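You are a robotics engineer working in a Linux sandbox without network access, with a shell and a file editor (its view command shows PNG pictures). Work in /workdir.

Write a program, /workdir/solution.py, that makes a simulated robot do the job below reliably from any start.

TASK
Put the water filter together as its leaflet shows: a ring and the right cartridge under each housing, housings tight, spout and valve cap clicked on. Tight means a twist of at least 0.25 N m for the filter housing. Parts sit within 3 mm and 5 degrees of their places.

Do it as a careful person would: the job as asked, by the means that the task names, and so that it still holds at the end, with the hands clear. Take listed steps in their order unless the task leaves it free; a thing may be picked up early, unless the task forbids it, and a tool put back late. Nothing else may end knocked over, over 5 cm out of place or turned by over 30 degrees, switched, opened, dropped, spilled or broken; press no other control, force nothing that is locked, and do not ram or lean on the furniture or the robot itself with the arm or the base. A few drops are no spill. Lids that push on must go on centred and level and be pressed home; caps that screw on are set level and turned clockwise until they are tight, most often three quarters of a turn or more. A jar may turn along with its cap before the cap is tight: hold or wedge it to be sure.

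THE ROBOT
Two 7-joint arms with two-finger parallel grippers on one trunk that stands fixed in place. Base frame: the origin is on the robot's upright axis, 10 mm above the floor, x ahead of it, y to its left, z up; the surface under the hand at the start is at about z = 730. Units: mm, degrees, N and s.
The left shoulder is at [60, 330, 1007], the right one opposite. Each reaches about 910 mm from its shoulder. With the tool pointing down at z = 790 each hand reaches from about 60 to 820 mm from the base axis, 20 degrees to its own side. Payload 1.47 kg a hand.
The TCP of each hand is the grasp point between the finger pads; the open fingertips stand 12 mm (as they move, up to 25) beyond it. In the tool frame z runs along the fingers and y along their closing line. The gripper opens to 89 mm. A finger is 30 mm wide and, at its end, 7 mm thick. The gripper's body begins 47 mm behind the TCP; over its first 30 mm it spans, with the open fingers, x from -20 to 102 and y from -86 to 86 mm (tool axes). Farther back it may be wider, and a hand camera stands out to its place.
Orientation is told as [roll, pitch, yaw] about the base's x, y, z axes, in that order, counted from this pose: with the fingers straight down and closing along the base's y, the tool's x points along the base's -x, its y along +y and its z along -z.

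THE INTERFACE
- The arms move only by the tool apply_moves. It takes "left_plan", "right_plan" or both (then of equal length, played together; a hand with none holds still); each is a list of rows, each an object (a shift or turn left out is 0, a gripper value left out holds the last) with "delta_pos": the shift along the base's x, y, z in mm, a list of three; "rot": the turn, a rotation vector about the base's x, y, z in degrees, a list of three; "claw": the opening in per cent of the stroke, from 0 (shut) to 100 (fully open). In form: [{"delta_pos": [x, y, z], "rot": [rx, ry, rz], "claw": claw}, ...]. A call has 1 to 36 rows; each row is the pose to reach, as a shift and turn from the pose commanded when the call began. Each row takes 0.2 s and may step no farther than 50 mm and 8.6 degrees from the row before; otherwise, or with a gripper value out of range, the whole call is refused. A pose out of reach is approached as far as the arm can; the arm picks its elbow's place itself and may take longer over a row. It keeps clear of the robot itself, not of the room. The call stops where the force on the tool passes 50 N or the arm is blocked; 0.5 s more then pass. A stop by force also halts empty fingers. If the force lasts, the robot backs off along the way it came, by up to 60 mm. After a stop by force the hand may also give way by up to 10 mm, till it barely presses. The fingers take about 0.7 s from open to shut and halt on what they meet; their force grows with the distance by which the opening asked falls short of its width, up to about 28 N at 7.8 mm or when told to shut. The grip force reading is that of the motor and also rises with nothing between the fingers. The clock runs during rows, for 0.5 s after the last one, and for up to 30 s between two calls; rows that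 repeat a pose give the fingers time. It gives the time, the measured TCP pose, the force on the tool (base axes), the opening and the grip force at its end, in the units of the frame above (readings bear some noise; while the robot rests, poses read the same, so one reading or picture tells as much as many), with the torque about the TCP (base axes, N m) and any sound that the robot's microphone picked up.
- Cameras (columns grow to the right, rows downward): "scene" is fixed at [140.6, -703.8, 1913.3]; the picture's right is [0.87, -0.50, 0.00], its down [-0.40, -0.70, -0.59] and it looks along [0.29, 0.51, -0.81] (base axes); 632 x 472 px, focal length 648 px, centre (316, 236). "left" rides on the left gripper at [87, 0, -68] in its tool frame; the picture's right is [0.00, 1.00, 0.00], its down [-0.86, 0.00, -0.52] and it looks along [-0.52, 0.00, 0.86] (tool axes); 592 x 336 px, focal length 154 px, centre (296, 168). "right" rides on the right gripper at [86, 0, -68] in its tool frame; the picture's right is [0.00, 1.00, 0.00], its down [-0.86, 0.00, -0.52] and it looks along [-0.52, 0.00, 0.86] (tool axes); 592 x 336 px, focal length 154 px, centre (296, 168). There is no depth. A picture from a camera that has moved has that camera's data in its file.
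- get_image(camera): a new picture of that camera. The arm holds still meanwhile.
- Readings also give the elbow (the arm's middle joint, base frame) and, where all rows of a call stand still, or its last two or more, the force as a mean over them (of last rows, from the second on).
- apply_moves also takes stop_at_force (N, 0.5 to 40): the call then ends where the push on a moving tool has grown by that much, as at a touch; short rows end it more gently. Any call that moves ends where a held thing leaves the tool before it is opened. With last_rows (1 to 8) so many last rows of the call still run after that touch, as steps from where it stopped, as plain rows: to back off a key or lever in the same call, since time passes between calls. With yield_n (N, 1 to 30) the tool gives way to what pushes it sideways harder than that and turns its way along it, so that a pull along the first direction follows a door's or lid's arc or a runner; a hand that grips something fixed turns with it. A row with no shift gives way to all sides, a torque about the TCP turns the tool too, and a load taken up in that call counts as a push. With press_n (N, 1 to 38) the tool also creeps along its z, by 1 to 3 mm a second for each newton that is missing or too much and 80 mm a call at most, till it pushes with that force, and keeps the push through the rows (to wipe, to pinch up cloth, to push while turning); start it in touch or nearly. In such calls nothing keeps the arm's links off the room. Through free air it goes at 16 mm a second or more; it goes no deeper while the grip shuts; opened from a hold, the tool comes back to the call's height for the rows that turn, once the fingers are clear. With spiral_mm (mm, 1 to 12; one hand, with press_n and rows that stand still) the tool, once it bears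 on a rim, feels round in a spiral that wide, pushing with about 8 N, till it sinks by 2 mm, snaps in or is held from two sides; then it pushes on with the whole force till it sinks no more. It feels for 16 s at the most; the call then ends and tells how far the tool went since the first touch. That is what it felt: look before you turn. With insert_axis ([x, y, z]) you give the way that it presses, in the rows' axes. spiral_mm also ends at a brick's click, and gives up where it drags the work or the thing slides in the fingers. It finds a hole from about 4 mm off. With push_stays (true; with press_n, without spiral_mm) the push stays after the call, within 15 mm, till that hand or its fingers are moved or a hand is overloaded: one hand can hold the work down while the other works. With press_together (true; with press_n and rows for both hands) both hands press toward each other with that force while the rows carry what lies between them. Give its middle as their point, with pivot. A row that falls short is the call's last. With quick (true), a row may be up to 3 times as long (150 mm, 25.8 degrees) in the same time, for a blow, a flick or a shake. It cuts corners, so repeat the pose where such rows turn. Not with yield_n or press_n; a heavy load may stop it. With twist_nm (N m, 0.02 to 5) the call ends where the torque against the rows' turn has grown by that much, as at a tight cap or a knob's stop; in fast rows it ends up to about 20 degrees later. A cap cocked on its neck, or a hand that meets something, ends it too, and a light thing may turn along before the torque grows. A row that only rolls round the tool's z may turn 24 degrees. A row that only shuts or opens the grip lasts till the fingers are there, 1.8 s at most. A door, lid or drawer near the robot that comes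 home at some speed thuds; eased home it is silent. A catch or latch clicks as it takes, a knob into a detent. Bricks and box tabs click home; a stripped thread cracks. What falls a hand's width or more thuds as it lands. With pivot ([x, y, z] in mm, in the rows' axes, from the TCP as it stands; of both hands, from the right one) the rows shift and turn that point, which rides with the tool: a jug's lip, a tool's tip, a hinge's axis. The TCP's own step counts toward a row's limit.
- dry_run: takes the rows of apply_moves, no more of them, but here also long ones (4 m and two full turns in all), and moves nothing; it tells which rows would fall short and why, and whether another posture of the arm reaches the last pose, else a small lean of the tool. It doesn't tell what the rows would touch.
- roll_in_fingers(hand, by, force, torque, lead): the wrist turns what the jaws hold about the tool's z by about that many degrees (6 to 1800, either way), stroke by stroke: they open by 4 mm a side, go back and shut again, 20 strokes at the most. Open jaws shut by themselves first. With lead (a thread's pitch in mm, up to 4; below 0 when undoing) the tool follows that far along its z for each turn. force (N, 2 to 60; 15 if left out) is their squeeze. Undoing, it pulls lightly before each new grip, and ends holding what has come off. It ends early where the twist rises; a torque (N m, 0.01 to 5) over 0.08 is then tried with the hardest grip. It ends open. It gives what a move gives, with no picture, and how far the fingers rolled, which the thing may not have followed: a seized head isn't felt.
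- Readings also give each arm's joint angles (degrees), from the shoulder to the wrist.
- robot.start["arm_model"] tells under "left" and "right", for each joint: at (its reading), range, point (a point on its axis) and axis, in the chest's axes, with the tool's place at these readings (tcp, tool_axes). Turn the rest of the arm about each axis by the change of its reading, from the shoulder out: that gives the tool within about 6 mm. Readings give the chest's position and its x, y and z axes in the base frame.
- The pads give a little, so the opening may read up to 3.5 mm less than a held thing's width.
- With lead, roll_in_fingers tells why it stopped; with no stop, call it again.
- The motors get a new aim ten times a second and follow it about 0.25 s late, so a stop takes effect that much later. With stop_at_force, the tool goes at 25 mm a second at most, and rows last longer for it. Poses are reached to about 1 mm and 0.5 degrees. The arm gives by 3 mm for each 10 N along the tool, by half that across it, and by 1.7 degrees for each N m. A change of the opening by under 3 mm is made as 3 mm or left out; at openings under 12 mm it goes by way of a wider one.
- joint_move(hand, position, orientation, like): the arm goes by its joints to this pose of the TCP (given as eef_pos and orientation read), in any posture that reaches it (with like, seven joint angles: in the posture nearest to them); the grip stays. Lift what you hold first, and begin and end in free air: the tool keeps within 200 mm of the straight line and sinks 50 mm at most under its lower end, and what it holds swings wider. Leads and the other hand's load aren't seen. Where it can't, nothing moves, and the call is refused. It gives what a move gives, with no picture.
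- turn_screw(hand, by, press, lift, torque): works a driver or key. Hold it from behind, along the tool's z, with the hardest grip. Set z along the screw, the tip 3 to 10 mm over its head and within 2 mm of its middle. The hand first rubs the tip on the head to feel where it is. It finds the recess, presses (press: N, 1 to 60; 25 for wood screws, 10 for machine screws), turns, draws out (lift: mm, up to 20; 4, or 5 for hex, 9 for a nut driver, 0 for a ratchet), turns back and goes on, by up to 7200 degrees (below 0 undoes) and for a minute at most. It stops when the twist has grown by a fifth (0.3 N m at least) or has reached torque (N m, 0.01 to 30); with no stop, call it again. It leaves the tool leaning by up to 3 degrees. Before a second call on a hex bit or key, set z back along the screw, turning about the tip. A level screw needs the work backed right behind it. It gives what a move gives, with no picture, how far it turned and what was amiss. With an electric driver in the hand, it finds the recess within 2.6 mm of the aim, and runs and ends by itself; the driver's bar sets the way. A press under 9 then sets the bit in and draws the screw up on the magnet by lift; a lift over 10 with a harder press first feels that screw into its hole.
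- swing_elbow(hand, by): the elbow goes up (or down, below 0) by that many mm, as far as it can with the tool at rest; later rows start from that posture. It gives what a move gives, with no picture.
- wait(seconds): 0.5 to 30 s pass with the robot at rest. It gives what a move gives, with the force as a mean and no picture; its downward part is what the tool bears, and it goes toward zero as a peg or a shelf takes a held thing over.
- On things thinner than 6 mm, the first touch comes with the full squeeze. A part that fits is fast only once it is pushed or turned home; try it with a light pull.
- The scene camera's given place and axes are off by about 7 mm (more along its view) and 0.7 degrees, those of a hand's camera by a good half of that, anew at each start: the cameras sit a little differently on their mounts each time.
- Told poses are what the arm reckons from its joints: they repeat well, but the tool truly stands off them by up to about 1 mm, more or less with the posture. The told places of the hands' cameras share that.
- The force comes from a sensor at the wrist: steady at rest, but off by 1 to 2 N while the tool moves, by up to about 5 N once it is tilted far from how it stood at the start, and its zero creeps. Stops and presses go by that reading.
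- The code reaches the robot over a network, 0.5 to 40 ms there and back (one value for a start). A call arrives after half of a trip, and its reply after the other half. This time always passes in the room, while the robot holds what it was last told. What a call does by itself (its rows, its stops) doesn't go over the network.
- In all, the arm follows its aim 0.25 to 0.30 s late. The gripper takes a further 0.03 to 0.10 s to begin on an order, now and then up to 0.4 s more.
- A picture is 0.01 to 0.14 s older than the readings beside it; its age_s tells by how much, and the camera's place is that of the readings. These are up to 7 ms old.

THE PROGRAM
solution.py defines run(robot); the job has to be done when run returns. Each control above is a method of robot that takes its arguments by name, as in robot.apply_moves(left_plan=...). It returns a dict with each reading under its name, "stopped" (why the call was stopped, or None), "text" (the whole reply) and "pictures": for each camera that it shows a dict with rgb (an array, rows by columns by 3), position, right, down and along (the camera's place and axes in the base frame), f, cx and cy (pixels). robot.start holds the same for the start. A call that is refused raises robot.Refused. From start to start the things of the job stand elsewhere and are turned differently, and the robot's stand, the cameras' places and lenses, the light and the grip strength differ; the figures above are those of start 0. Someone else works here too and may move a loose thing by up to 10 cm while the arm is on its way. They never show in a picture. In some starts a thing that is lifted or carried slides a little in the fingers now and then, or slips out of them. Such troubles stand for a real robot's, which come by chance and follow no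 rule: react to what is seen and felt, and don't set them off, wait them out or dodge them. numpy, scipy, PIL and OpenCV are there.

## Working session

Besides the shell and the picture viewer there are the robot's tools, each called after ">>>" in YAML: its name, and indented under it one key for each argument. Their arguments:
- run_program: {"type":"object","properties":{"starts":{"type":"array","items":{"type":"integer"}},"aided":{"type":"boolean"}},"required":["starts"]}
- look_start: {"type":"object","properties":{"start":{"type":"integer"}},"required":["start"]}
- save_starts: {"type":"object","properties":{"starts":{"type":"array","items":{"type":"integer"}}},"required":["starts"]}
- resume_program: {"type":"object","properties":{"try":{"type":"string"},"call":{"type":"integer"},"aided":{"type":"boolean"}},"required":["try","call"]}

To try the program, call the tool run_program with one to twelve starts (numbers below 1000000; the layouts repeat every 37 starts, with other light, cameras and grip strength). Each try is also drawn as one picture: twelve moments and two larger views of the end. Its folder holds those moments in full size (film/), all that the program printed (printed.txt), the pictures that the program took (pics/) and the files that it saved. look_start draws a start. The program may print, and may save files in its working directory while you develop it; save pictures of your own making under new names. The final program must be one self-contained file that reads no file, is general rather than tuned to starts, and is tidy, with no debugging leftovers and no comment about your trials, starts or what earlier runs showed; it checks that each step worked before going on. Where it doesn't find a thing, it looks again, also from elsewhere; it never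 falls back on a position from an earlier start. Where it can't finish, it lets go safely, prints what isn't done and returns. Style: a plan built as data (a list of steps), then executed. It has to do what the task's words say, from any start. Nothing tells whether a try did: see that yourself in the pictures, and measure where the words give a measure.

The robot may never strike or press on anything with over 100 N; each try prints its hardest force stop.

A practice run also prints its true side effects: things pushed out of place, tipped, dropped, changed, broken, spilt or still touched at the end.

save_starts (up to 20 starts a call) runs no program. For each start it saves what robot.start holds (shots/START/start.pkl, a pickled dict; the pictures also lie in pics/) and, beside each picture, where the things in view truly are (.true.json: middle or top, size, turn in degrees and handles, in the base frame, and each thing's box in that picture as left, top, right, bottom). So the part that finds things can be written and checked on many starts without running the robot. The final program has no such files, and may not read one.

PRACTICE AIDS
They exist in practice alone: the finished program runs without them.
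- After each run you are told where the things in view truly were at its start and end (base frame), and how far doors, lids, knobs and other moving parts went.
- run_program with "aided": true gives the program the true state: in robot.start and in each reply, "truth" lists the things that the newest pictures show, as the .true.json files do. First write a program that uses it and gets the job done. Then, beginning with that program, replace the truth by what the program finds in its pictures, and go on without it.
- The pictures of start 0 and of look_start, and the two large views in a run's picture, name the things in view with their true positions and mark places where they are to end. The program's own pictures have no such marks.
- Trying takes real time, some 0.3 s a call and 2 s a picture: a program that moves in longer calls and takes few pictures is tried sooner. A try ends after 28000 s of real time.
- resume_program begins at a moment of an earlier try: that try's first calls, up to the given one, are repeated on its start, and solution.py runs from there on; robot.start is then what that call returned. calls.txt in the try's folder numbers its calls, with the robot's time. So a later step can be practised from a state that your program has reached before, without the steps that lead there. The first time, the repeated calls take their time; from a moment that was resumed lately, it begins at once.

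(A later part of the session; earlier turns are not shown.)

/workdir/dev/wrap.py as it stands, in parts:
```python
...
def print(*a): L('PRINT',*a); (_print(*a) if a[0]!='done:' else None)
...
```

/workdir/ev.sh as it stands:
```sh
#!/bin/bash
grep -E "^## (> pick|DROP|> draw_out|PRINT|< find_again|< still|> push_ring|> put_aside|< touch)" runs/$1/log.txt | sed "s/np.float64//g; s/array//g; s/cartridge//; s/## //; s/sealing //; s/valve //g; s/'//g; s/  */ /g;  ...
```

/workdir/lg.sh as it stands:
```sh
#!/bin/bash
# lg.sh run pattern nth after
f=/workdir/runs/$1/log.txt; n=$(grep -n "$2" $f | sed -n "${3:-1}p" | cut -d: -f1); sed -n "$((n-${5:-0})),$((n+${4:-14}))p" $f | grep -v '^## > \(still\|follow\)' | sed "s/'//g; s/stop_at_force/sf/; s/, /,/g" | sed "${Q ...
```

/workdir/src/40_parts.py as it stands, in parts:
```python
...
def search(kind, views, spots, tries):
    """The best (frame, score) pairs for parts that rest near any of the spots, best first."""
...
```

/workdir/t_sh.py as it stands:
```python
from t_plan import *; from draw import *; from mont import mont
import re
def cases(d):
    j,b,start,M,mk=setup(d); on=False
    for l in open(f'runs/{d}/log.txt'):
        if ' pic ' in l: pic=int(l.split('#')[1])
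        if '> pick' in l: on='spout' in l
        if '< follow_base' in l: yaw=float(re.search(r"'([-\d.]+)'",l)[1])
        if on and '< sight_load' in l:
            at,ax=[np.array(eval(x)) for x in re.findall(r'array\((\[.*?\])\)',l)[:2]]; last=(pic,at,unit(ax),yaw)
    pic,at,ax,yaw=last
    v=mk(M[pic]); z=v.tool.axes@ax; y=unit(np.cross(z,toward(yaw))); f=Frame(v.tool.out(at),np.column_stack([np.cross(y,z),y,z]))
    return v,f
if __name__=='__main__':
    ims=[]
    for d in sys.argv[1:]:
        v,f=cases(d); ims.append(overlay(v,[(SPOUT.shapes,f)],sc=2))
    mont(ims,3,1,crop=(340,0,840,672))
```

>>> run_program:
  starts: [87,89,93,96,97,99,104,105,107,108,109,110]

```text
start 87: the program ran to its end; ended at 661 s after 277 calls; force stops 0; side effects: none; picture: runs/026_start87/film.png
truly, at the start (base frame, mm): filter base middle [558.0, -12.0, 775.0], turned -152.0 degrees; cotton cartridge middle [490.0, 293.0, 801.0], turned -77.0 degrees; carbon cartridge middle [590.0, 291.0, 801.0], turned -67.0 degrees; ceramic cartridge middle [385.0, 274.0, 801.0], turned 54.0 degrees; sealing ring middle [557.0, -232.0, 765.0], turned -84.0 degrees; sealing ring middle [646.0, -222.0, 765.0], turned -84.0 degrees; sealing ring middle [736.0, -212.0, 765.0], turned -84.0 degrees; filter housing middle [340.0, 341.0, 781.0], turned -143.0 degrees; filter housing middle [472.0, 376.0, 803.0], turned -77.0 degrees; filter housing middle [559.0, 396.0, 803.0], turned -77.0 degrees; swan-neck spout middle [708.0, -301.0, 833.0], turned -174.0 degrees; valve cap middle [540.0, -344.0, 765.0], turned 58.0 degrees; cartridge board middle [480.0, 337.0, 751.0], turned -77.0 degrees; seal board middle [651.0, -262.0, 761.0], turned -84.0 degrees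; filter leaflet middle [843.0, 183.0, 880.0], turned -82.0 degrees; slotted hanger middle [665.0, 560.0, 771.0], turned 14.0 degrees
truly, at the end (base frame, mm): filter base middle [556.0, -10.0, 775.0], turned -153.0 degrees; cotton cartridge middle [662.0, 44.0, 825.0], turned -78.0 degrees; carbon cartridge middle [586.0, 5.0, 825.0], turned -98.0 degrees; ceramic cartridge middle [511.0, -33.0, 825.0], turned 39.0 degrees; sealing ring middle [662.0, 45.0, 781.0], turned 49.0 degrees; sealing ring middle [511.0, -33.0, 781.0], turned -53.0 degrees; sealing ring middle [586.0, 6.0, 781.0], turned -54.0 degrees; filter housing middle [511.0, -33.0, 831.0], turned -130.0 degrees; filter housing middle [586.0, 6.0, 831.0], turned -103.0 degrees; filter housing middle [662.0, 44.0, 831.0], turned -173.0 degrees; swan-neck spout middle [416.0, -110.0, 857.0], turned -153.0 degrees; valve cap middle [425.0, -48.0, 792.0], turned 99.0 degrees; cartridge board middle [480.0, 337.0, 751.0], turned -77.0 degrees; peg middle [512.0, 662.0, 788.0], turned -76.0 degrees; thumb nut middle [534.0, 611.0, 763.0], turned -76.0 degrees; peg middle [573.0, 676.0, 788.0], turned -76.0 degrees

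start 89: the program ran to its end; ended at 676 s after 291 calls; force stops 0; side effects: none; picture: runs/026_start89/film.png
truly, at the start (base frame, mm): filter base middle [527.0, 8.0, 763.0], turned -46.0 degrees; cotton cartridge middle [551.0, 251.0, 789.0], turned 61.0 degrees; carbon cartridge middle [616.0, 202.0, 789.0], turned 154.0 degrees; ceramic cartridge middle [421.0, 241.0, 789.0], turned 39.0 degrees; sealing ring middle [456.0, -304.0, 753.0], turned -101.0 degrees; sealing ring middle [545.0, -321.0, 753.0], turned -101.0 degrees; sealing ring middle [633.0, -338.0, 753.0], turned -101.0 degrees; filter housing middle [465.0, 328.0, 791.0], turned -99.0 degrees; filter housing middle [554.0, 315.0, 791.0], turned -99.0 degrees; filter housing middle [643.0, 302.0, 791.0], turned -99.0 degrees; swan-neck spout middle [580.0, -415.0, 821.0], turned 169.0 degrees; valve cap middle [421.0, -413.0, 753.0], turned 107.0 degrees; cartridge board middle [548.0, 275.0, 739.0], turned -99.0 degrees; seal board middle [537.0, -360.0, 749.0], turned -101.0 degrees
truly, at the end (base frame, mm): filter base middle [527.0, 9.0, 763.0], turned -46.0 degrees; cotton cartridge middle [446.0, 94.0, 813.0], turned 91.0 degrees; carbon cartridge middle [504.0, 33.0, 813.0], turned 141.0 degrees; ceramic cartridge middle [563.0, -28.0, 813.0], turned 69.0 degrees; sealing ring middle [562.0, -28.0, 769.0], turned -121.0 degrees; sealing ring middle [504.0, 33.0, 769.0], turned -67.0 degrees; filter housing middle [445.0, 95.0, 819.0], turned -136.0 degrees; filter housing middle [504.0, 33.0, 819.0], turned -137.0 degrees; filter housing middle [562.0, -28.0, 819.0], turned -136.0 degrees; swan-neck spout middle [663.0, -97.0, 846.0], turned -47.0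 degrees; valve cap middle [601.0, -106.0, 780.0], turned 63.0 degrees; seal board middle [537.0, -360.0, 749.0], turned -101.0 degrees; cartridge board middle [548.0, 275.0, 739.0], turned -99.0 degrees; peg middle [684.0, 565.0, 776.0], turned -96.0 degrees; thumb nut middle [689.0, 510.0, 751.0], turned -96.0 degrees
ring on collar 1: the sealing ring has slipped out

start 93: the program ran to its end; ended at 622 s after 258 calls; force stops 0; side effects: none; picture: runs/026_start93/film.png
truly, at the start (base frame, mm): filter base middle [444.0, -142.0, 772.0], turned -120.0 degrees; cotton cartridge middle [480.0, 139.0, 798.0], turned 14.0 degrees; carbon cartridge middle [600.0, 113.0, 798.0], turned -93.0 degrees; ceramic cartridge middle [381.0, 142.0, 798.0], turned -19.0 degrees; sealing ring middle [400.0, -417.0, 762.0], turned -89.0 degrees; sealing ring middle [490.0, -414.0, 762.0], turned -89.0 degrees; sealing ring middle [580.0, -412.0, 762.0], turned -89.0 degrees; filter housing middle [424.0, 207.0, 800.0], turned -93.0 degrees; filter housing middle [514.0, 203.0, 800.0], turned -93.0 degrees; filter housing middle [604.0, 198.0, 800.0], turned -93.0 degrees; swan-neck spout middle [545.0, -498.0, 830.0], turned -179.0 degrees; valve cap middle [310.0, -464.0, 754.0], turned -172.0 degrees; cartridge board middle [512.0, 163.0, 748.0], turned -93.0 degrees; seal board middle [491.0, -454.0, 758.0], turned -89.0 degrees; thumb nut middle [640.0, 412.0, 760.0], turned -93.0 degrees
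truly, at the end (base frame, mm): filter base middle [442.0, -140.0, 772.0], turned -121.0 degrees; cotton cartridge middle [504.0, -38.0, 822.0], turned -46.0 degrees; carbon cartridge middle [460.0, -111.0, 822.0], turned -64.0 degrees; ceramic cartridge middle [416.0, -184.0, 822.0], turned -64.0 degrees; sealing ring middle [416.0, -185.0, 778.0], turned -60.0 degrees; filter housing middle [416.0, -184.0, 828.0], turned -160.0 degrees; filter housing middle [503.0, -38.0, 828.0], turned -114.0 degrees; filter housing middle [460.0, -111.0, 828.0], turned -163.0 degrees; swan-neck spout middle [377.0, -300.0, 855.0], turned -121.0 degrees; valve cap middle [351.0, -242.0, 789.0], turned -66.0 degrees; seal board middle [491.0, -455.0, 758.0], turned -89.0 degrees; peg middle [633.0, 467.0, 785.0], turned -93.0 degrees; thumb nut middle [640.0, 412.0, 760.0], turned -93.0 degrees; peg middle [696.0, 463.0, 785.0], turned -93.0 degrees; cartridge board middle [512.0, 163.0, 748.0], turned -93.0 degrees; thumb nut middle [710.0, 409.0, 760.0], turned -93.0 degrees

start 96: the program ran to its end; ended at 619 s after 259 calls; force stops 0; side effects: none; picture: runs/026_start96/film.png
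truly, at the start (base frame, mm): filter base middle [445.0, -111.0, 761.0], turned 120.0 degrees; cotton cartridge middle [511.0, 134.0, 787.0], turned 103.0 degrees; carbon cartridge middle [625.0, 143.0, 787.0], turned -96.0 degrees; ceramic cartridge middle [446.0, 160.0, 787.0], turned -96.0 degrees; sealing ring middle [370.0, -354.0, 751.0], turned -101.0 degrees; sealing ring middle [458.0, -371.0, 751.0], turned -101.0 degrees; sealing ring middle [546.0, -388.0, 751.0], turned -101.0 degrees; filter housing middle [454.0, 245.0, 789.0], turned -96.0 degrees; filter housing middle [544.0, 236.0, 789.0], turned -96.0 degrees; filter housing middle [633.0, 227.0, 789.0], turned -96.0 degrees; swan-neck spout middle [494.0, -465.0, 818.0], turned 169.0 degrees; valve cap middle [318.0, -414.0, 750.0], turned 97.0 degrees; cartridge board middle [540.0, 196.0, 737.0], turned -96.0 degrees; seal board middle [450.0, -410.0, 747.0], turned -101.0 degrees
truly, at the end (base frame, mm): filter base middle [443.0, -111.0, 761.0], turned 120.0 degrees; cotton cartridge middle [503.0, -214.0, 811.0], turned 103.0 degrees; carbon cartridge middle [461.0, -140.0, 811.0], turned -95.0 degrees; ceramic cartridge middle [419.0, -67.0, 811.0], turned -95.0 degrees; filter housing middle [460.0, -140.0, 817.0], turned -133.0 degrees; filter housing middle [418.0, -67.0, 817.0], turned -138.0 degrees; filter housing middle [502.0, -214.0, 817.0], turned -162.0 degrees; swan-neck spout middle [337.0, 24.0, 843.0], turned 119.0 degrees; valve cap middle [400.0, 18.0, 777.0], turned -158.0 degrees; seal board middle [450.0, -410.0, 747.0], turned -101.0 degrees; peg middle [674.0, 474.0, 774.0], turned -97.0 degrees; thumb nut middle [677.0, 419.0, 748.0], turned -97.0 degrees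; cartridge board middle [540.0, 196.0, 737.0], turned -96.0 degrees

start 97: the program ran to its end; ended at 632 s after 251 calls; force stops 0; side effects: none; picture: runs/026_start97/film.png
truly, at the start (base frame, mm): filter base middle [542.0, -206.0, 758.0], turned -161.0 degrees; cotton cartridge middle [627.0, 29.0, 784.0], turned -103.0 degrees; carbon cartridge middle [714.0, 8.0, 784.0], turned -103.0 degrees; ceramic cartridge middle [462.0, 144.0, 776.0], turned -46.0 degrees; sealing ring middle [404.0, -442.0, 748.0], turned -109.0 degrees; sealing ring middle [489.0, -472.0, 748.0], turned -109.0 degrees; sealing ring middle [574.0, -501.0, 748.0], turned -109.0 degrees; filter housing middle [558.0, 132.0, 786.0], turned -103.0 degrees; filter housing middle [646.0, 112.0, 786.0], turned -103.0 degrees; filter housing middle [734.0, 91.0, 786.0], turned -103.0 degrees; swan-neck spout middle [511.0, -569.0, 816.0], turned 161.0 degrees; valve cap middle [371.0, -495.0, 748.0], turned -87.0 degrees; cartridge board middle [637.0, 73.0, 734.0], turned -103.0 degrees; seal board middle [476.0, -509.0, 744.0], turned -109.0 degrees
truly, at the end (base frame, mm): filter base middle [540.0, -207.0, 758.0], turned -162.0 degrees; cotton cartridge middle [653.0, -170.0, 808.0], turned -120.0 degrees; carbon cartridge middle [573.0, -196.0, 808.0], turned 166.0 degrees; ceramic cartridge middle [491.0, -223.0, 808.0], turned -77.0 degrees; sealing ring middle [491.0, -223.0, 764.0], turned -125.0 degrees; filter housing middle [653.0, -170.0, 814.0], turned -145.0 degrees; filter housing middle [573.0, -196.0, 814.0], turned -65.0 degrees; filter housing middle [492.0, -223.0, 814.0], turned -124.0 degrees; swan-neck spout middle [386.0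, -284.0, 841.0], turned -163.0 degrees; valve cap middle [405.0, -223.0, 775.0], turned -11.0 degrees; seal board middle [476.0, -510.0, 744.0], turned -109.0 degrees

start 99: the program ran to its end; ended at 631 s after 262 calls; force stops 0; side effects: none; picture: runs/026_start99/film.png
truly, at the start (base frame, mm): filter base middle [543.0, -188.0, 774.0], turned 143.0 degrees; cotton cartridge middle [609.0, 70.0, 800.0], turned 71.0 degrees; carbon cartridge middle [680.0, 56.0, 800.0], turned -99.0 degrees; ceramic cartridge middle [483.0, 107.0, 800.0], turned -16.0 degrees; sealing ring middle [412.0, -436.0, 764.0], turned -102.0 degrees; sealing ring middle [500.0, -455.0, 764.0], turned -102.0 degrees; sealing ring middle [588.0, -473.0, 764.0], turned -102.0 degrees; filter housing middle [514.0, 167.0, 802.0], turned -99.0 degrees; filter housing middle [603.0, 154.0, 802.0], turned -99.0 degrees; filter housing middle [692.0, 140.0, 802.0], turned -99.0 degrees; swan-neck spout middle [534.0, -549.0, 832.0], turned 168.0 degrees; valve cap middle [346.0, -548.0, 764.0], turned -34.0 degrees; cartridge board middle [597.0, 114.0, 750.0], turned -99.0 degrees; seal board middle [491.0, -494.0, 760.0], turned -102.0 degrees
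truly, at the end (base frame, mm): filter base middle [541.0, -188.0, 774.0], turned 142.0 degrees; cotton cartridge middle [635.0, -261.0, 824.0], turned 26.0 degrees; carbon cartridge middle [568.0, -209.0, 824.0], turned -175.0 degrees; ceramic cartridge middle [500.0, -157.0, 824.0], turned -48.0 degrees; sealing ring middle [500.0, -156.0, 780.0], turned -73.0 degrees; sealing ring middle [634.0, -260.0, 780.0], turned -79.0 degrees; filter housing middle [635.0, -261.0, 830.0], turned -156.0 degrees; filter housing middle [568.0, -209.0, 830.0], turned -138.0 degrees; filter housing middle [500.0, -157.0, 830.0], turned -139.0 degrees; swan-neck spout middle [391.0, -104.0, 856.0], turned 141.0 degrees; valve cap middle [451.0, -85.0, 791.0], turned 71.0 degrees; seal board middle [491.0, -494.0, 760.0], turned -102.0 degrees

start 104: the program ran to its end; ended at 720 s after 305 calls; force stops 0; side effects: none; picture: runs/026_start104/film.png
truly, at the start (base frame, mm): filter base middle [530.0, -57.0, 776.0], turned -33.0 degrees; cotton cartridge middle [572.0, 244.0, 802.0], turned -90.0 degrees; carbon cartridge middle [643.0, 251.0, 802.0], turned 140.0 degrees; ceramic cartridge middle [477.0, 224.0, 802.0], turned 146.0 degrees; sealing ring middle [513.0, -300.0, 766.0], turned -93.0 degrees; sealing ring middle [603.0, -304.0, 766.0], turned -93.0 degrees; sealing ring middle [692.0, -309.0, 766.0], turned -93.0 degrees; filter housing middle [457.0, 327.0, 783.0], turned 106.0 degrees; filter housing middle [571.0, 329.0, 804.0], turned -90.0 degrees; filter housing middle [661.0, 330.0, 804.0], turned -90.0 degrees; swan-neck spout middle [651.0, -392.0, 833.0], turned 177.0 degrees; valve cap middle [421.0, -393.0, 757.0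], turned -44.0 degrees; cartridge board middle [571.0, 289.0, 752.0], turned -90.0 degrees; seal board middle [600.0, -344.0, 762.0], turned -93.0 degrees
truly, at the end (base frame, mm): filter base middle [529.0, -57.0, 776.0], turned -34.0 degrees; cotton cartridge middle [431.0, 9.0, 826.0], turned -89.0 degrees; carbon cartridge middle [501.0, -37.0, 826.0], turned 63.0 degrees; ceramic cartridge middle [571.0, -85.0, 826.0], turned 110.0 degrees; sealing ring middle [431.0, 9.0, 782.0], turned -51.0 degrees; sealing ring middle [500.0, -38.0, 782.0], turned -60.0 degrees; filter housing middle [571.0, -86.0, 832.0], turned -6.0 degrees; filter housing middle [501.0, -38.0, 832.0], turned -145.0 degrees; filter housing middle [431.0, 10.0, 832.0], turned -144.0 degrees; swan-neck spout middle [684.0, -132.0, 858.0], turned -35.0 degrees; valve cap middle [625.0, -154.0, 792.0], turned -44.0 degrees; cartridge board middle [571.0, 289.0, 752.0], turned -90.0 degrees; seal board middle [601.0, -341.0, 762.0], turned -92.0 degrees; peg middle [666.0, 594.0, 789.0], turned -88.0 degrees; thumb nut middle [677.0, 540.0, 763.0], turned -88.0 degrees
ring on collar 3: the sealing ring has slipped out

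start 105: the program ran to its end; ended at 641 s after 257 calls; force stops 0; side effects: none; picture: runs/026_start105/film.png
truly, at the start (base frame, mm): filter base middle [457.0, -89.0, 769.0], turned -129.0 degrees; cotton cartridge middle [545.0, 153.0, 795.0], turned -97.0 degrees; carbon cartridge middle [634.0, 143.0, 795.0], turned -97.0 degrees; ceramic cartridge middle [469.0, 155.0, 795.0], turned 125.0 degrees; sealing ring middle [395.0, -369.0, 759.0], turned -96.0 degrees; sealing ring middle [484.0, -379.0, 759.0], turned -96.0 degrees; sealing ring middle [574.0, -389.0, 759.0], turned -96.0 degrees; filter housing middle [465.0, 248.0, 797.0], turned -97.0 degrees; filter housing middle [554.0, 238.0, 797.0], turned -97.0 degrees; filter housing middle [644.0, 227.0, 797.0], turned -97.0 degrees; swan-neck spout middle [527.0, -469.0, 827.0], turned 174.0 degrees; cartridge board middle [550.0, 198.0, 745.0], turned -97.0 degrees; seal board middle [480.0, -419.0, 755.0], turned -96.0 degrees; checked towel middle [708.0, -616.0, 760.0], its own corners [[613.0, -565.0, 742.0], [625.0, -679.0, 742.0], [778.0, -676.0, 742.0], [724.0, -531.0, 751.0]], 27% lying open; filter leaflet middle [826.0, -45.0, 874.0], turned -101.0 degrees
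truly, at the end (base frame, mm): filter base middle [455.0, -88.0, 769.0], turned -129.0 degrees; cotton cartridge middle [530.0, 4.0, 819.0], turned -112.0 degrees; carbon cartridge middle [476.0, -61.0, 819.0], turned -126.0 degrees; ceramic cartridge middle [424.0, -127.0, 819.0], turned 80.0 degrees; sealing ring middle [477.0, -62.0, 775.0], turned -110.0 degrees; filter housing middle [423.0, -127.0, 825.0], turned -150.0 degrees; filter housing middle [530.0, 5.0, 825.0], turned -119.0 degrees; filter housing middle [477.0, -61.0, 825.0], turned -93.0 degrees; swan-neck spout middle [369.0, -236.0, 852.0], turned -129.0 degrees; valve cap middle [351.0, -175.0, 786.0], turned -79.0 degrees; seal board middle [480.0, -419.0, 755.0], turned -96.0 degrees; peg middle [699.0, 486.0, 782.0], turned -98.0 degrees; cartridge board middle [550.0, 198.0, 745.0], turned -97.0 degrees; thumb nut middle [701.0, 431.0, 757.0], turned -98.0 degrees

start 107: the program ran to its end; ended at 662 s after 280 calls; force stops 0; side effects: none; picture: runs/026_start107/film.png
truly, at the start (base frame, mm): filter base middle [482.0, -25.0, 765.0], turned -59.0 degrees; cotton cartridge middle [528.0, 210.0, 791.0], turned -99.0 degrees; carbon cartridge middle [606.0, 183.0, 791.0], turned 130.0 degrees; ceramic cartridge middle [352.0, 298.0, 783.0], turned 61.0 degrees; sealing ring middle [379.0, -316.0, 755.0], turned -102.0 degrees; sealing ring middle [467.0, -336.0, 755.0], turned -102.0 degrees; sealing ring middle [555.0, -355.0, 755.0], turned -102.0 degrees; filter housing middle [454.0, 309.0, 793.0], turned -99.0 degrees; filter housing middle [542.0, 294.0, 793.0], turned -99.0 degrees; filter housing middle [631.0, 279.0, 793.0], turned -99.0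 degrees; swan-neck spout middle [500.0, -430.0, 822.0], turned 168.0 degrees; valve cap middle [289.0, -306.0, 746.0], turned -113.0 degrees; cartridge board middle [536.0, 255.0, 741.0], turned -99.0 degrees; seal board middle [459.0, -375.0, 751.0], turned -102.0 degrees
truly, at the end (base frame, mm): filter base middle [477.0, -23.0, 765.0], turned -63.0 degrees; cotton cartridge middle [424.0, 83.0, 815.0], turned -118.0 degrees; carbon cartridge middle [461.0, 8.0, 815.0], turned 127.0 degrees; ceramic cartridge middle [500.0, -69.0, 815.0], turned 13.0 degrees; sealing ring middle [462.0, 7.0, 771.0], turned -18.0 degrees; filter housing middle [424.0, 83.0, 821.0], turned -142.0 degrees; filter housing middle [462.0, 7.0, 821.0], turned -157.0 degrees; filter housing middle [500.0, -69.0, 821.0], turned -151.0 degrees; swan-neck spout middle [577.0, -163.0, 847.0], turned -64.0 degrees; valve cap middle [514.0, -154.0, 781.0], turned -143.0 degrees; seal board middle [459.0, -375.0, 751.0], turned -103.0 degrees; cartridge board middle [536.0, 255.0, 741.0], turned -99.0 degrees; peg middle [669.0, 537.0, 778.0], turned -97.0 degrees; thumb nut middle [672.0, 482.0, 752.0], turned -97.0 degrees; checked towel middle [696.0, -565.0, 756.0], its own corners [[600.0, -516.0, 737.0], [614.0, -629.0, 737.0], [766.0, -624.0, 737.0], [710.0, -480.0, 746.0]], 27% lying open

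start 108: the program ran to its end; ended at 921 s after 472 calls; force stops 0; side effects: none; picture: runs/026_start108/film.png
truly, at the start (base frame, mm): filter base middle [532.0, 8.0, 769.0], turned 24.0 degrees; cotton cartridge middle [473.0, 327.0, 795.0], turned -78.0 degrees; carbon cartridge middle [539.0, 339.0, 795.0], turned 139.0 degrees; ceramic cartridge middle [290.0, 346.0, 787.0], turned -105.0 degrees; sealing ring middle [510.0, -232.0, 759.0], turned -73.0 degrees; sealing ring middle [596.0, -206.0, 759.0], turned -73.0 degrees; sealing ring middle [682.0, -179.0, 759.0], turned -73.0 degrees; filter housing middle [368.0, 392.0, 797.0], turned -78.0 degrees; filter housing middle [456.0, 410.0, 797.0], turned -78.0 degrees; filter housing middle [544.0, 428.0, 797.0], turned -78.0 degrees; swan-neck spout middle [672.0, -272.0, 826.0], turned -163.0 degrees; valve cap middle [496.0, -331.0, 758.0], turned 61.0 degrees; cartridge board middle [464.0, 371.0, 745.0], turned -78.0 degrees; seal board middle [608.0, -244.0, 755.0], turned -73.0 degrees
truly, at the end (base frame, mm): filter base middle [530.0, 10.0, 769.0], turned 23.0 degrees; cotton cartridge middle [421.0, -37.0, 819.0], turned -64.0 degrees; carbon cartridge middle [499.0, -3.0, 819.0], turned 66.0 degrees; ceramic cartridge middle [577.0, 30.0, 819.0], turned -139.0 degrees; sealing ring middle [577.0, 30.0, 775.0], turned -40.0 degrees; sealing ring middle [421.0, -37.0, 775.0], turned -117.0 degrees; sealing ring middle [499.0, -3.0, 775.0], turned -39.0 degrees; filter housing middle [577.0, 30.0, 825.0], turned -130.0 degrees; filter housing middle [421.0, -37.0, 825.0], turned -146.0 degrees; filter housing middle [499.0, -4.0, 825.0], turned -129.0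 degrees; swan-neck spout middle [676.0, 101.0, 851.0], turned 23.0 degrees; valve cap middle [664.0, 38.0, 785.0], turned 165.0 degrees; cartridge board middle [464.0, 371.0, 745.0], turned -78.0 degrees; thumb nut middle [525.0, 645.0, 756.0], turned -78.0 degrees; peg middle [504.0, 695.0, 782.0], turned -78.0 degrees; peg middle [565.0, 708.0, 782.0], turned -78.0 degrees
cotton cartridge on spigot 1: the part has slipped out
valve cap clicked on: the valve cap does not go onto its seat

start 109: the program ran to its end; ended at 859 s after 388 calls; force stops 0; side effects: none; picture: runs/026_start109/film.png
truly, at the start (base frame, mm): filter base middle [603.0, -91.0, 768.0], turned 46.0 degrees; cotton cartridge middle [644.0, 139.0, 794.0], turned -89.0 degrees; carbon cartridge middle [751.0, 132.0, 794.0], turned 33.0 degrees; ceramic cartridge middle [466.0, 127.0, 786.0], turned -56.0 degrees; sealing ring middle [577.0, -385.0, 758.0], turned -99.0 degrees; sealing ring middle [666.0, -399.0, 758.0], turned -99.0 degrees; sealing ring middle [755.0, -413.0, 758.0], turned -99.0 degrees; filter housing middle [493.0, 223.0, 773.0], turned 179.0 degrees; filter housing middle [643.0, 224.0, 796.0], turned -89.0 degrees; filter housing middle [733.0, 225.0, 796.0], turned -89.0 degrees; swan-neck spout middle [704.0, -491.0, 826.0], turned 171.0 degrees; valve cap middle [548.0, -490.0, 758.0], turned -40.0 degrees; seal board middle [659.0, -438.0, 754.0], turned -99.0 degrees; cartridge board middle [644.0, 184.0, 744.0], turned -89.0 degrees
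truly, at the end (base frame, mm): filter base middle [600.0, -91.0, 768.0], turned 45.0 degrees; cotton cartridge middle [517.0, -175.0, 818.0], turned -165.0 degrees; carbon cartridge middle [577.0, -114.0, 818.0], turned 2.0 degrees; ceramic cartridge middle [636.0, -54.0, 818.0], turned -162.0 degrees; sealing ring middle [516.0, -175.0, 774.0], turned -72.0 degrees; sealing ring middle [577.0, -114.0, 774.0], turned -72.0 degrees; sealing ring middle [636.0, -54.0, 774.0], turned -99.0 degrees; filter housing middle [636.0, -54.0, 824.0], turned 28.0 degrees; filter housing middle [517.0, -175.0, 824.0], turned -127.0 degrees; filter housing middle [576.0, -115.0, 824.0], turned -80.0 degrees; swan-neck spout middle [701.0, 49.0, 851.0], turned 46.0 degrees; valve cap middle [713.0, -14.0, 785.0], turned 49.0 degrees; seal board middle [659.0, -438.0, 754.0], turned -99.0 degrees
valve cap clicked on: the valve cap has moved

start 110: the program ran to its end; ended at 743 s after 353 calls; force stops 0; side effects: none; picture: runs/026_start110/film.png
truly, at the start (base frame, mm): filter base middle [521.0, -33.0, 774.0], turned 26.0 degrees; cotton cartridge middle [541.0, 198.0, 800.0], turned 85.0 degrees; carbon cartridge middle [657.0, 181.0, 800.0], turned -97.0 degrees; ceramic cartridge middle [461.0, 216.0, 800.0], turned -126.0 degrees; sealing ring middle [437.0, -303.0, 764.0], turned -102.0 degrees; sealing ring middle [525.0, -322.0, 764.0], turned -102.0 degrees; sealing ring middle [613.0, -340.0, 764.0], turned -102.0 degrees; filter housing middle [489.0, 287.0, 802.0], turned -97.0 degrees; filter housing middle [578.0, 277.0, 802.0], turned -97.0 degrees; filter housing middle [667.0, 266.0, 802.0], turned -97.0 degrees; swan-neck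 spout middle [559.0, -415.0, 832.0], turned 168.0 degrees; valve cap middle [328.0, -387.0, 756.0], turned 38.0 degrees; cartridge board middle [573.0, 237.0, 750.0], turned -97.0 degrees; seal board middle [517.0, -361.0, 760.0], turned -102.0 degrees
truly, at the end (base frame, mm): filter base middle [520.0, -30.0, 774.0], turned 24.0 degrees; cotton cartridge middle [412.0, -79.0, 824.0], turned 39.0 degrees; carbon cartridge middle [489.0, -44.0, 824.0], turned -83.0 degrees; ceramic cartridge middle [567.0, -9.0, 824.0], turned 179.0 degrees; sealing ring middle [567.0, -9.0, 780.0], turned -66.0 degrees; filter housing middle [411.0, -79.0, 830.0], turned -151.0 degrees; filter housing middle [489.0, -44.0, 830.0], turned -118.0 degrees; filter housing middle [566.0, -9.0, 830.0], turned -118.0 degrees; swan-neck spout middle [663.0, 66.0, 856.0], turned 27.0 degrees; valve cap middle [652.0, 2.0, 791.0], turned 93.0 degrees; seal board middle [516.0, -361.0, 760.0], turned -102.0 degrees; cartridge board middle [573.0, 237.0, 750.0], turned -97.0 degrees; peg middle [715.0, 532.0, 787.0], turned -97.0 degrees; thumb nut middle [718.0, 477.0, 762.0], turned -97.0 degrees
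ring on collar 3: the part has slipped out
```

```bash
cd /workdir && W=150 ./ev.sh 026_start108 | tail -12; W=170 ./lg.sh 026_start108 '> pick valve' 1 50 0 | grep -v '> sink'; W=150 ./ev.sh 026_start110 | tail -5
```

```text
!! the cap does not go onto its seat
> put_aside 
< find (([680, -50. , 749]), 0.99, )
> pick cap [681 -49.2 749] ease 12.7 right lean 0/0 roll 21/14 goal [664 39.4 776]
< still (True, 0.98, )
!! cap clicked on
> pick spout [ 705 -260 825] ease 7.6 right lean 42/42 roll -120/100 goal [643 86.6 774]
< still (True, 0.45, )
< find (([645, 88.5, 852]), 0.49, )
> pick spout [645 88.5 852] ease 15.1 right lean 20/21 roll -24/-18 goal [644 88.1 774]
< still (True, 0.54, )
!! spout clicked on
## > pick valve cap [ 497.  -331.1  757.2] ease 12.2 right lean 0/0 roll -75/14 goal [664.5  39.8 776.2]
237 t620 l 29  -> [369.7,440.1,1036.9] [-0.2,24.9,-179.8] F[-0.7,-0.2,0.6] Tz0.02 g88.8/0.1 
238 t621 joint l 0  -> [369.5,440.2,1037.1] [-0.1,24.9,-179.8] F[-0.5,0.1,0.5] Tz0.0 g88.8/0.0 
239 t626 r 21  -> [496.5,-331.2,811.4] [0.1,0.0,105.3] F[0.1,0.4,0.0] Tz0.01 g41.2/0.2 
240 pic right #49
## < still_there (True,0.99,)
241 t628 r 2  -> [497.0,-330.5,797.4] [0.1,0.0,104.8] F[0.1,0.4,0.0] Tz0.0 g41.2/0.1 
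242 t630 r 6 {sf: 4.0} -> [496.8,-329.9,775.8] [0.1,0.0,104.8] F[0.2,0.3,-0.1] Tz0.0 g41.2/0.1 
243 t631 r 1  -> [496.3,-330.3,775.6] [-0.1,0.1,104.8] F[0.1,0.4,0.0] Tz0.01 g26.0/28.0 
244 t633 r 7 {sf: 7.0} -> [495.7,-330.5,803.6] [-0.1,0.0,104.8] F[-0.1,0.5,-0.1] Tz0.0 g26.0/27.9 
## < pick (([ 0.1, 0. ,27.9]),([  0.1, -0. ,-57.3]))
## > insert 
245 t638 r 25  -> [665.3,39.8,835.5] [-0.1,0.3,-134.8] F[0.1,0.4,-0.2] Tz0.0 g26.0/27.5 
## > sight_load None
246 pic right #50
## < sight_load (([ 0.1, 0. ,27.9]),([  0.1, -0. ,-57.3]),,)
## < follow_base (([529.7,  9.8,767.7]),23.0,share 0.75,[])
247 t640 r 4 {sf: 4.0} -> [663.3,38.4,822.9] [0.3,-0.1,-134.8] F[0.1,0.2,-0.1] Tz0.01 g26.0/27.8 
248 t641 r 1 {sf: 4.0} -> [663.8,39.0,818.4] [-0.1,0.3,-135.3] F[0.0,0.5,-0.1] Tz0.0 g26.0/28.0 
249 t642 r 7 {sf: 4.0} -> [663.8,38.8,815.2] [-0.1,0.2,-135.3] F[-0.3,0.0,-0.2] Tz0.0 g26.0/28.1 ["STOP 4 (right hand): force
250 t643 r 2  -> [663.9,38.8,815.3] [0.0,0.3,-135.3] F[-1.3,-0.8,2.9] Tz0.0 g26.0/28.0 
251 t644 r 2  -> [663.8,38.7,815.2] [0.0,0.3,-135.3] F[-2.7,-1.5,5.2] Tz-0.01 g26.0/28.0 
252 t645 r 2  -> [663.0,38.3,809.5] [-0.1,0.3,-135.3] F[0.5,0.7,-0.3] Tz0.0 g26.0/28.3 
253 t646 r 2  -> [663.3,38.3,807.7] [-0.1,0.3,-135.3] F[0.0,0.3,0.5] Tz0.0 g26.0/28.1 
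254 t647 r 3 {sf: 4.0} -> [663.6,38.3,807.7] [-0.1,0.3,-135.3] F[0.0,0.3,0.7] Tz0.0 g26.0/27.7 ["STOP 3 (right hand): force
255 t648 r 2  -> [663.5,38.6,807.5] [0.0,0.4,-135.3] F[-0.3,0.2,2.9] Tz0.0 g26.0/27.7 
256 t649 r 2  -> [663.4,38.6,807.5] [0.1,0.5,-135.3] F[-1.4,-1.0,6.6] Tz-0.01 g26.0/28.0 
257 t650 r 2  -> [663.0,38.1,807.5] [0.0,0.4,-135.3] F[0.0,0.5,2.8] Tz0.0 g26.0/28.0 
258 t651 r 2  -> [663.0,38.1,807.5] [0.0,0.4,-135.3] F[2.8,1.3,0.2] Tz0.0 g26.0/27.5 
259 t652 r 2  -> [663.1,38.1,807.5] [-0.1,0.3,-135.3] F[0.5,0.4,0.3] Tz0.0 g26.0/27.7 
## < sink (np.False_,foot 39.9)
260 t653 r 3  -> [663.1,38.2,823.0] [-0.1,0.3,-135.3] F[0.0,0.2,-0.1] Tz0.0 g26.0/28.0 
261 t654 r 4  -> [663.5,38.4,834.7] [0.0,-0.3,-134.8] F[0.1,0.2,-0.2] Tz0.0 g26.0/27.8 
## > sight_load None
262 pic right #51
## < sight_load (([ 0.1, 0. ,27.9]),([  0.1, -0. ,-57.3]),,)
## < follow_base (([529.4,  9.9,767.7]),23.1,share 0.75,[])
263 t656 r 4 {sf: 4.0} -> [663.7,38.6,822.7] [0.0,0.4,-135.3] F[0.0,0.1,-0.2] Tz0.01 g26.0/28.0 
264 t657 r 1 {sf: 4.0} -> [663.5,38.5,819.4] [0.4,0.1,-134.8] F[0.1,0.3,0.0] Tz0.0 g26.0/28.0 
265 t659 r 7 {sf: 4.0} -> [663.7,38.6,807.6] [-0.4,0.0,-134.8] F[-0.1,0.1,0.5] Tz0.0 g26.0/27.6 ["STOP 6 (right hand): force
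266 t660 r 2  -> [663.8,38.6,807.5] [-0.3,0.1,-134.8] F[-2.2,-1.2,4.6] Tz0.01 g26.0/27.9 
267 t661 r 2  -> [663.7,38.6,807.5] [-0.2,0.2,-134.8] F[-0.2,-0.2,5.0] Tz0.0 g26.0/27.9 
268 t662 r 2  -> [663.7,38.6,807.5] [-0.2,0.3,-134.8] F[-0.7,-0.6,6.2] Tz0.0 g26.0/27.5 
269 t662 r 2  -> [663.2,38.2,807.5] [-0.2,0.2,-134.8] F[0.9,0.2,2.9] Tz0.0 g26.0/28.2 
270 t664 r 2  -> [663.2,38.2,807.5] [-0.2,0.2,-134.8] F[2.5,0.9,1.5] Tz0.0 g26.0/27.6 
271 t664 r 2  -> [663.3,38.2,807.6] [-0.3,0.1,-134.8] F[0.6,0.3,0.8] Tz0.0 g26.0/27.7 
< still (True, 0.56, )
< find (([633, 49.6, 858]), 0.43, )
> pick spout [633 49.6 858] ease 15.5 right lean 10/11 roll -10/-11 goal [632 49.1 780]
< still (True, 0.49, )
!! spout clicked on
```

```bash
cd /workdir && python - <<'E'
import glob,re,collections
S=collections.defaultdict(list)
for d in sorted(glob.glob('runs/02[3-9]_*')):
    for l in open(d+'/log.txt'):
        if '> pick' in l: k=l.split()[3]; k='cart' if 'cartridge' in l else k
        m=re.search(r"< sink \((?:np.)?(True|False)_?, 'foot ([\d.]+)",l)
        if m: S[k,m[1]].append(float(m[2]))
for k,v in S.items(): print(k,sorted(v) if len(v)<45 else (len(v),sorted(v)[:6],sorted(v)[len(v)//2],sorted(v)[-6:]))
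E
grep -A3 -h "> pick valve" runs/026_start108/log.txt | head -0; W=170 ./lg.sh 026_start108 '> pick valve' 2 45 0 | grep -v '> sink' | tail -34
```

```text
('cart', 'True') (110, [31.3, 31.4, 31.5, 31.5, 31.6, 31.6], 32.1, [32.6, 32.6, 32.9, 33.0, 33.1, 33.3])
('housing', 'True') (108, [41.0, 41.4, 41.5, 41.6, 41.6, 41.7], 42.2, [43.6, 44.1, 44.3, 44.3, 44.8, 44.9])
('valve', 'True') [34.5, 35.8, 36.0, 36.0, 36.0, 36.2, 36.2, 36.2, 36.2, 36.3, 36.3, 36.3, 36.3, 36.4, 36.4, 36.4, 36.5, 36.5, 36.6, 36.6, 36.7, 36.7, 36.8, 36.9, 37.4, 37.4, 37.5, 38.2, 38.4, 38.6, 38.7, 38.8, 38.9, 39.3, 39.3, 39.4]
('spout', 'True') (47, [33.1, 33.1, 33.1, 33.2, 33.3, 33.3], 34.1, [35.7, 35.8, 35.9, 36.5, 36.7, 37.7])
('cart', 'False') [37.2, 56.1]
('housing', 'False') [46.8, 60.3, 67.0]
('spout', 'False') [43.7, 49.6, 49.7, 49.7, 49.8, 50.0, 52.7, 53.4]
('valve', 'False') [39.9, 40.0, 40.1, 43.1, 44.8, 45.3, 45.4, 45.8, 45.9, 45.9, 46.0, 46.1, 46.2, 46.2, 47.0, 47.6, 49.4, 49.5, 49.7, 49.8, 49.9, 50.1]
385 t799 r 1  -> [680.9,-49.9,767.4] [-0.1,-0.2,-134.8] F[-0.2,0.0,-0.2] Tz0.01 g26.8/28.4 
386 t801 r 7 {sf: 7.0} -> [680.2,-49.3,795.5] [-0.2,-0.2,-134.8] F[-0.5,0.0,-0.5] Tz0.0 g26.8/27.6 
## < pick (([-0.1, 0. ,27.7]),([ -0.2, -0. ,-57.3]))
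## > insert 
387 t803 r 8  -> [665.1,39.1,836.4] [0.3,-0.1,-135.2] F[-0.3,-0.1,0.0] Tz0.0 g26.8/28.0 
## > sight_load None
388 pic right #62
## < sight_load (([-0.1,-0. ,27.7]),([ -0.2, -0. ,-57.3]),,)
## < follow_base (([529.3,  9.7,767.7]),23.1,share 0.75,[])
389 t804 r 4 {sf: 4.0} -> [663.6,38.4,821.9] [-0.4,-0.1,-135.2] F[-0.3,0.0,-0.1] Tz0.0 g26.8/28.0 
390 t805 r 1 {sf: 4.0} -> [664.1,38.8,818.6] [0.2,-0.2,-134.7] F[-0.2,-0.1,-0.3] Tz0.01 g26.8/27.4 
391 t807 r 7 {sf: 4.0} -> [663.9,39.0,803.8] [0.2,-0.2,-134.7] F[-0.2,-0.4,0.4] Tz0.01 g26.8/27.9 ["STOP 7 (right hand): force
## < sink (np.True_,foot 36.4)
## < insert foot 36.4
## > push_home 
392 t808 r 2  -> [664.0,39.1,803.8] [0.1,-0.1,-134.7] F[-1.2,-0.8,2.8] Tz0.0 g26.8/28.1 
393 t809 r 2  -> [664.0,39.1,803.7] [0.1,-0.1,-134.7] F[-3.5,-2.4,6.8] Tz0.0 g26.8/27.5 
394 t810 r 2  -> [663.9,39.0,803.6] [0.2,0.2,-134.7] F[-2.6,-1.6,8.6] Tz0.0 g26.8/28.0 
395 t811 r 2  -> [663.8,39.0,803.6] [0.3,0.4,-134.8] F[-1.9,-1.7,11.9] Tz0.0 g26.8/27.5 
396 t812 r 2  -> [663.8,39.0,803.5] [0.3,0.4,-134.8] F[-3.5,-2.5,14.5] Tz0.0 g26.8/27.8 
397 t813 r 2  -> [663.5,38.8,802.5] [0.1,0.5,-134.9] F[-3.6,-1.9,16.4] Tz-0.02 g26.8/27.6 [heard: snap]
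398 t814 r 2  -> [663.4,38.8,802.6] [0.2,0.6,-134.9] F[3.6,2.7,6.2] Tz-0.03 g26.8/27.7 
399 t815 r 2  -> [663.6,38.9,802.6] [0.0,0.3,-134.9] F[2.0,0.7,4.0] Tz0.02 g26.8/27.8 
400 t816 r 2  -> [663.6,38.9,802.6] [-0.1,0.3,-135.0] F[3.7,1.9,1.1] Tz-0.03 g26.8/27.9 
401 t817 r 2  -> [663.7,38.9,802.6] [-0.2,0.1,-134.9] F[2.5,1.4,0.7] Tz-0.03 g26.8/28.2 
402 t818 r 2  -> [663.7,39.0,802.5] [-0.2,-0.2,-134.9] F[-0.9,-0.8,2.2] Tz0.0 g26.8/28.2 
403 t819 r 1  -> [663.4,38.6,801.1] [0.2,-0.5,-134.9] F[-0.4,-0.1,-0.1] Tz0.0 g36.0/0.0 
404 t820 r 5  -> [663.3,38.3,839.4] [-0.2,-0.2,-134.9] F[-0.2,-0.1,-0.2] Tz0.0 g36.0/0.1 
## > click 
## PRINT done: valve cap clicked on
## > pick spout [ 705.1 -260.9  825.7] ease 7.6 right lean 42/42 roll -120/100 goal [643.   86.6 774.7]
405 t827 r 24  -> [701.6,-187.4,913.5] [0.1,42.0,93.2] F[-0.7,-0.4,-0.5] Tz0.08 g48.8/0.0 
406 t828 r 2  -> [700.6,-187.2,914.1] [0.0,42.1,92.7] F[-0.7,0.1,-0.7] Tz0.08 g48.8/0.1 
407 pic right #63
```

```bash
cd /workdir && export OMP_NUM_THREADS=1 && W=170 ./lg.sh 026_start110 '> pick spout' 2 42 0 | grep -v '> sink'; python t_sh.py 026_start110 026_start108 026_start109
```

```text
## > pick spout [633.2  49.6 858.7] ease 15.5 right lean 10/11 roll -10/-11 goal [632.   49.1 780.7]
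313 t695 r 10  -> [620.4,44.2,980.2] [0.2,9.9,-154.9] F[0.1,0.3,-0.4] Tz0.0 g49.5/0.1 
314 pic right #55
## < still_there (True,0.49,)
315 t696 r 2  -> [623.6,47.2,966.5] [-0.1,10.1,-155.5] F[-0.1,-0.1,-0.3] Tz0.0 g23.5/0.0 
316 t700 r 16 {sf: 4.0} -> [634.0,52.9,896.4] [-0.1,10.1,-154.9] F[-0.2,0.1,-0.3] Tz0.0 g23.5/0.1 
317 t701 r 1  -> [634.4,52.0,896.3] [0.4,10.1,-154.9] F[1.0,-2.1,-0.2] Tz0.01 g9.9/27.9 
318 t703 r 7 {sf: 7.0} -> [633.7,52.9,924.5] [-0.5,9.9,-154.9] F[0.0,0.2,-1.0] Tz0.0 g9.9/28.2 
## < pick (([-23.3,  0. ,113.3]),([ 11.7, -0. ,-56.1]))
## > insert 
319 t704 r 4  -> [632.3,48.7,949.3] [0.1,11.7,-151.2] F[-0.1,0.1,-1.2] Tz0.0 g9.9/27.9 
## > sight_load None
320 pic right #56
## < sight_load (([-23.3,  0. ,113.3]),([ 11.7, -0. ,-56.1]),,)
## < follow_base (([518. ,-29.9,773.7]),24.0,share 0.83,[])
321 t706 r 7 {sf: 4.0} -> [630.2,48.0,920.4] [-0.1,12.0,-151.2] F[-0.1,0.0,-0.9] Tz0.01 g9.9/27.8 
322 t707 r 1 {sf: 4.0} -> [629.4,48.8,917.1] [0.2,11.7,-151.2] F[-0.3,0.0,-0.8] Tz0.0 g9.9/28.0 
323 t709 r 9 {sf: 4.0} -> [630.7,48.9,897.3] [-0.3,11.7,-151.3] F[0.5,0.3,0.9] Tz0.01 g9.9/27.9 ["STOP 9 (right hand): force
## < sink (np.True_,foot 35.9)
## > is_socketed 
324 t710 r 2  -> [630.3,49.1,899.8] [-0.2,11.8,-151.3] F[0.4,-0.3,-0.6] Tz0.0 g9.9/27.8 
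325 t711 r 2  -> [631.2,47.3,899.8] [-0.8,11.8,-151.2] F[-1.3,3.2,-0.8] Tz0.0 g9.9/27.9 
326 t712 r 2  -> [629.8,49.8,899.5] [0.4,11.9,-151.2] F[2.1,-1.6,-0.8] Tz0.0 g9.9/27.8 
327 t713 r 2  -> [629.9,49.2,899.5] [0.0,12.0,-151.1] F[1.4,0.1,-0.9] Tz0.0 g9.9/28.1 
328 t714 r 2  -> [630.1,49.4,898.2] [0.0,11.7,-151.1] F[0.6,-0.1,-0.6] Tz0.0 g9.9/27.9 
## < is_socketed True
## < insert foot 36.8
## > push_home 
329 t715 r 2  -> [630.7,49.3,897.3] [-0.1,11.6,-151.1] F[0.9,0.1,2.8] Tz0.0 g9.9/27.9 
330 t716 r 2  -> [630.7,49.2,897.3] [-0.1,11.6,-151.1] F[1.0,0.3,4.5] Tz0.0 g9.9/27.7 
331 t717 r 2  -> [631.9,49.9,896.1] [-0.1,11.7,-151.1] F[1.5,0.6,6.1] Tz0.0 g9.9/27.7 
332 t718 r 2  -> [632.8,50.3,895.1] [-0.1,11.9,-151.1] F[2.7,1.2,6.8] Tz0.01 g9.9/28.2 
333 t719 r 2  -> [633.0,50.5,894.9] [-0.1,12.0,-151.1] F[0.9,-0.2,10.4] Tz0.0 g9.9/27.9 
334 t720 r 2  -> [633.1,50.5,894.9] [-0.1,12.0,-151.1] F[-0.3,-1.0,12.7] Tz0.01 g9.9/28.7 
335 t721 r 2  -> [633.5,50.9,894.8] [-0.1,12.1,-151.1] F[-1.9,-1.2,15.0] Tz0.0 g9.9/27.3 
336 t722 r 2  -> [633.5,50.9,894.8] [-0.1,12.3,-151.1] F[-1.6,-1.5,18.0] Tz0.01 g9.9/28.1 
337 t723 r 2  -> [633.4,50.8,894.7] [-0.2,12.5,-151.1] F[-1.3,-1.0,20.0] Tz0.01 g9.9/27.5 
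338 t724 r 2  -> [633.5,50.8,894.7] [-0.2,12.6,-151.1] F[-3.3,-2.4,23.5] Tz0.01 g9.9/27.7 
339 t724 r 2  -> [633.4,50.8,894.6] [-0.2,12.9,-151.1] F[-3.0,-1.9,25.2] Tz0.0 g9.9/27.6 
340 t725 r 2  -> [633.4,50.9,894.4] [-0.1,13.1,-151.1] F[-3.3,-3.0,28.4] Tz0.0 g9.9/27.4 
```

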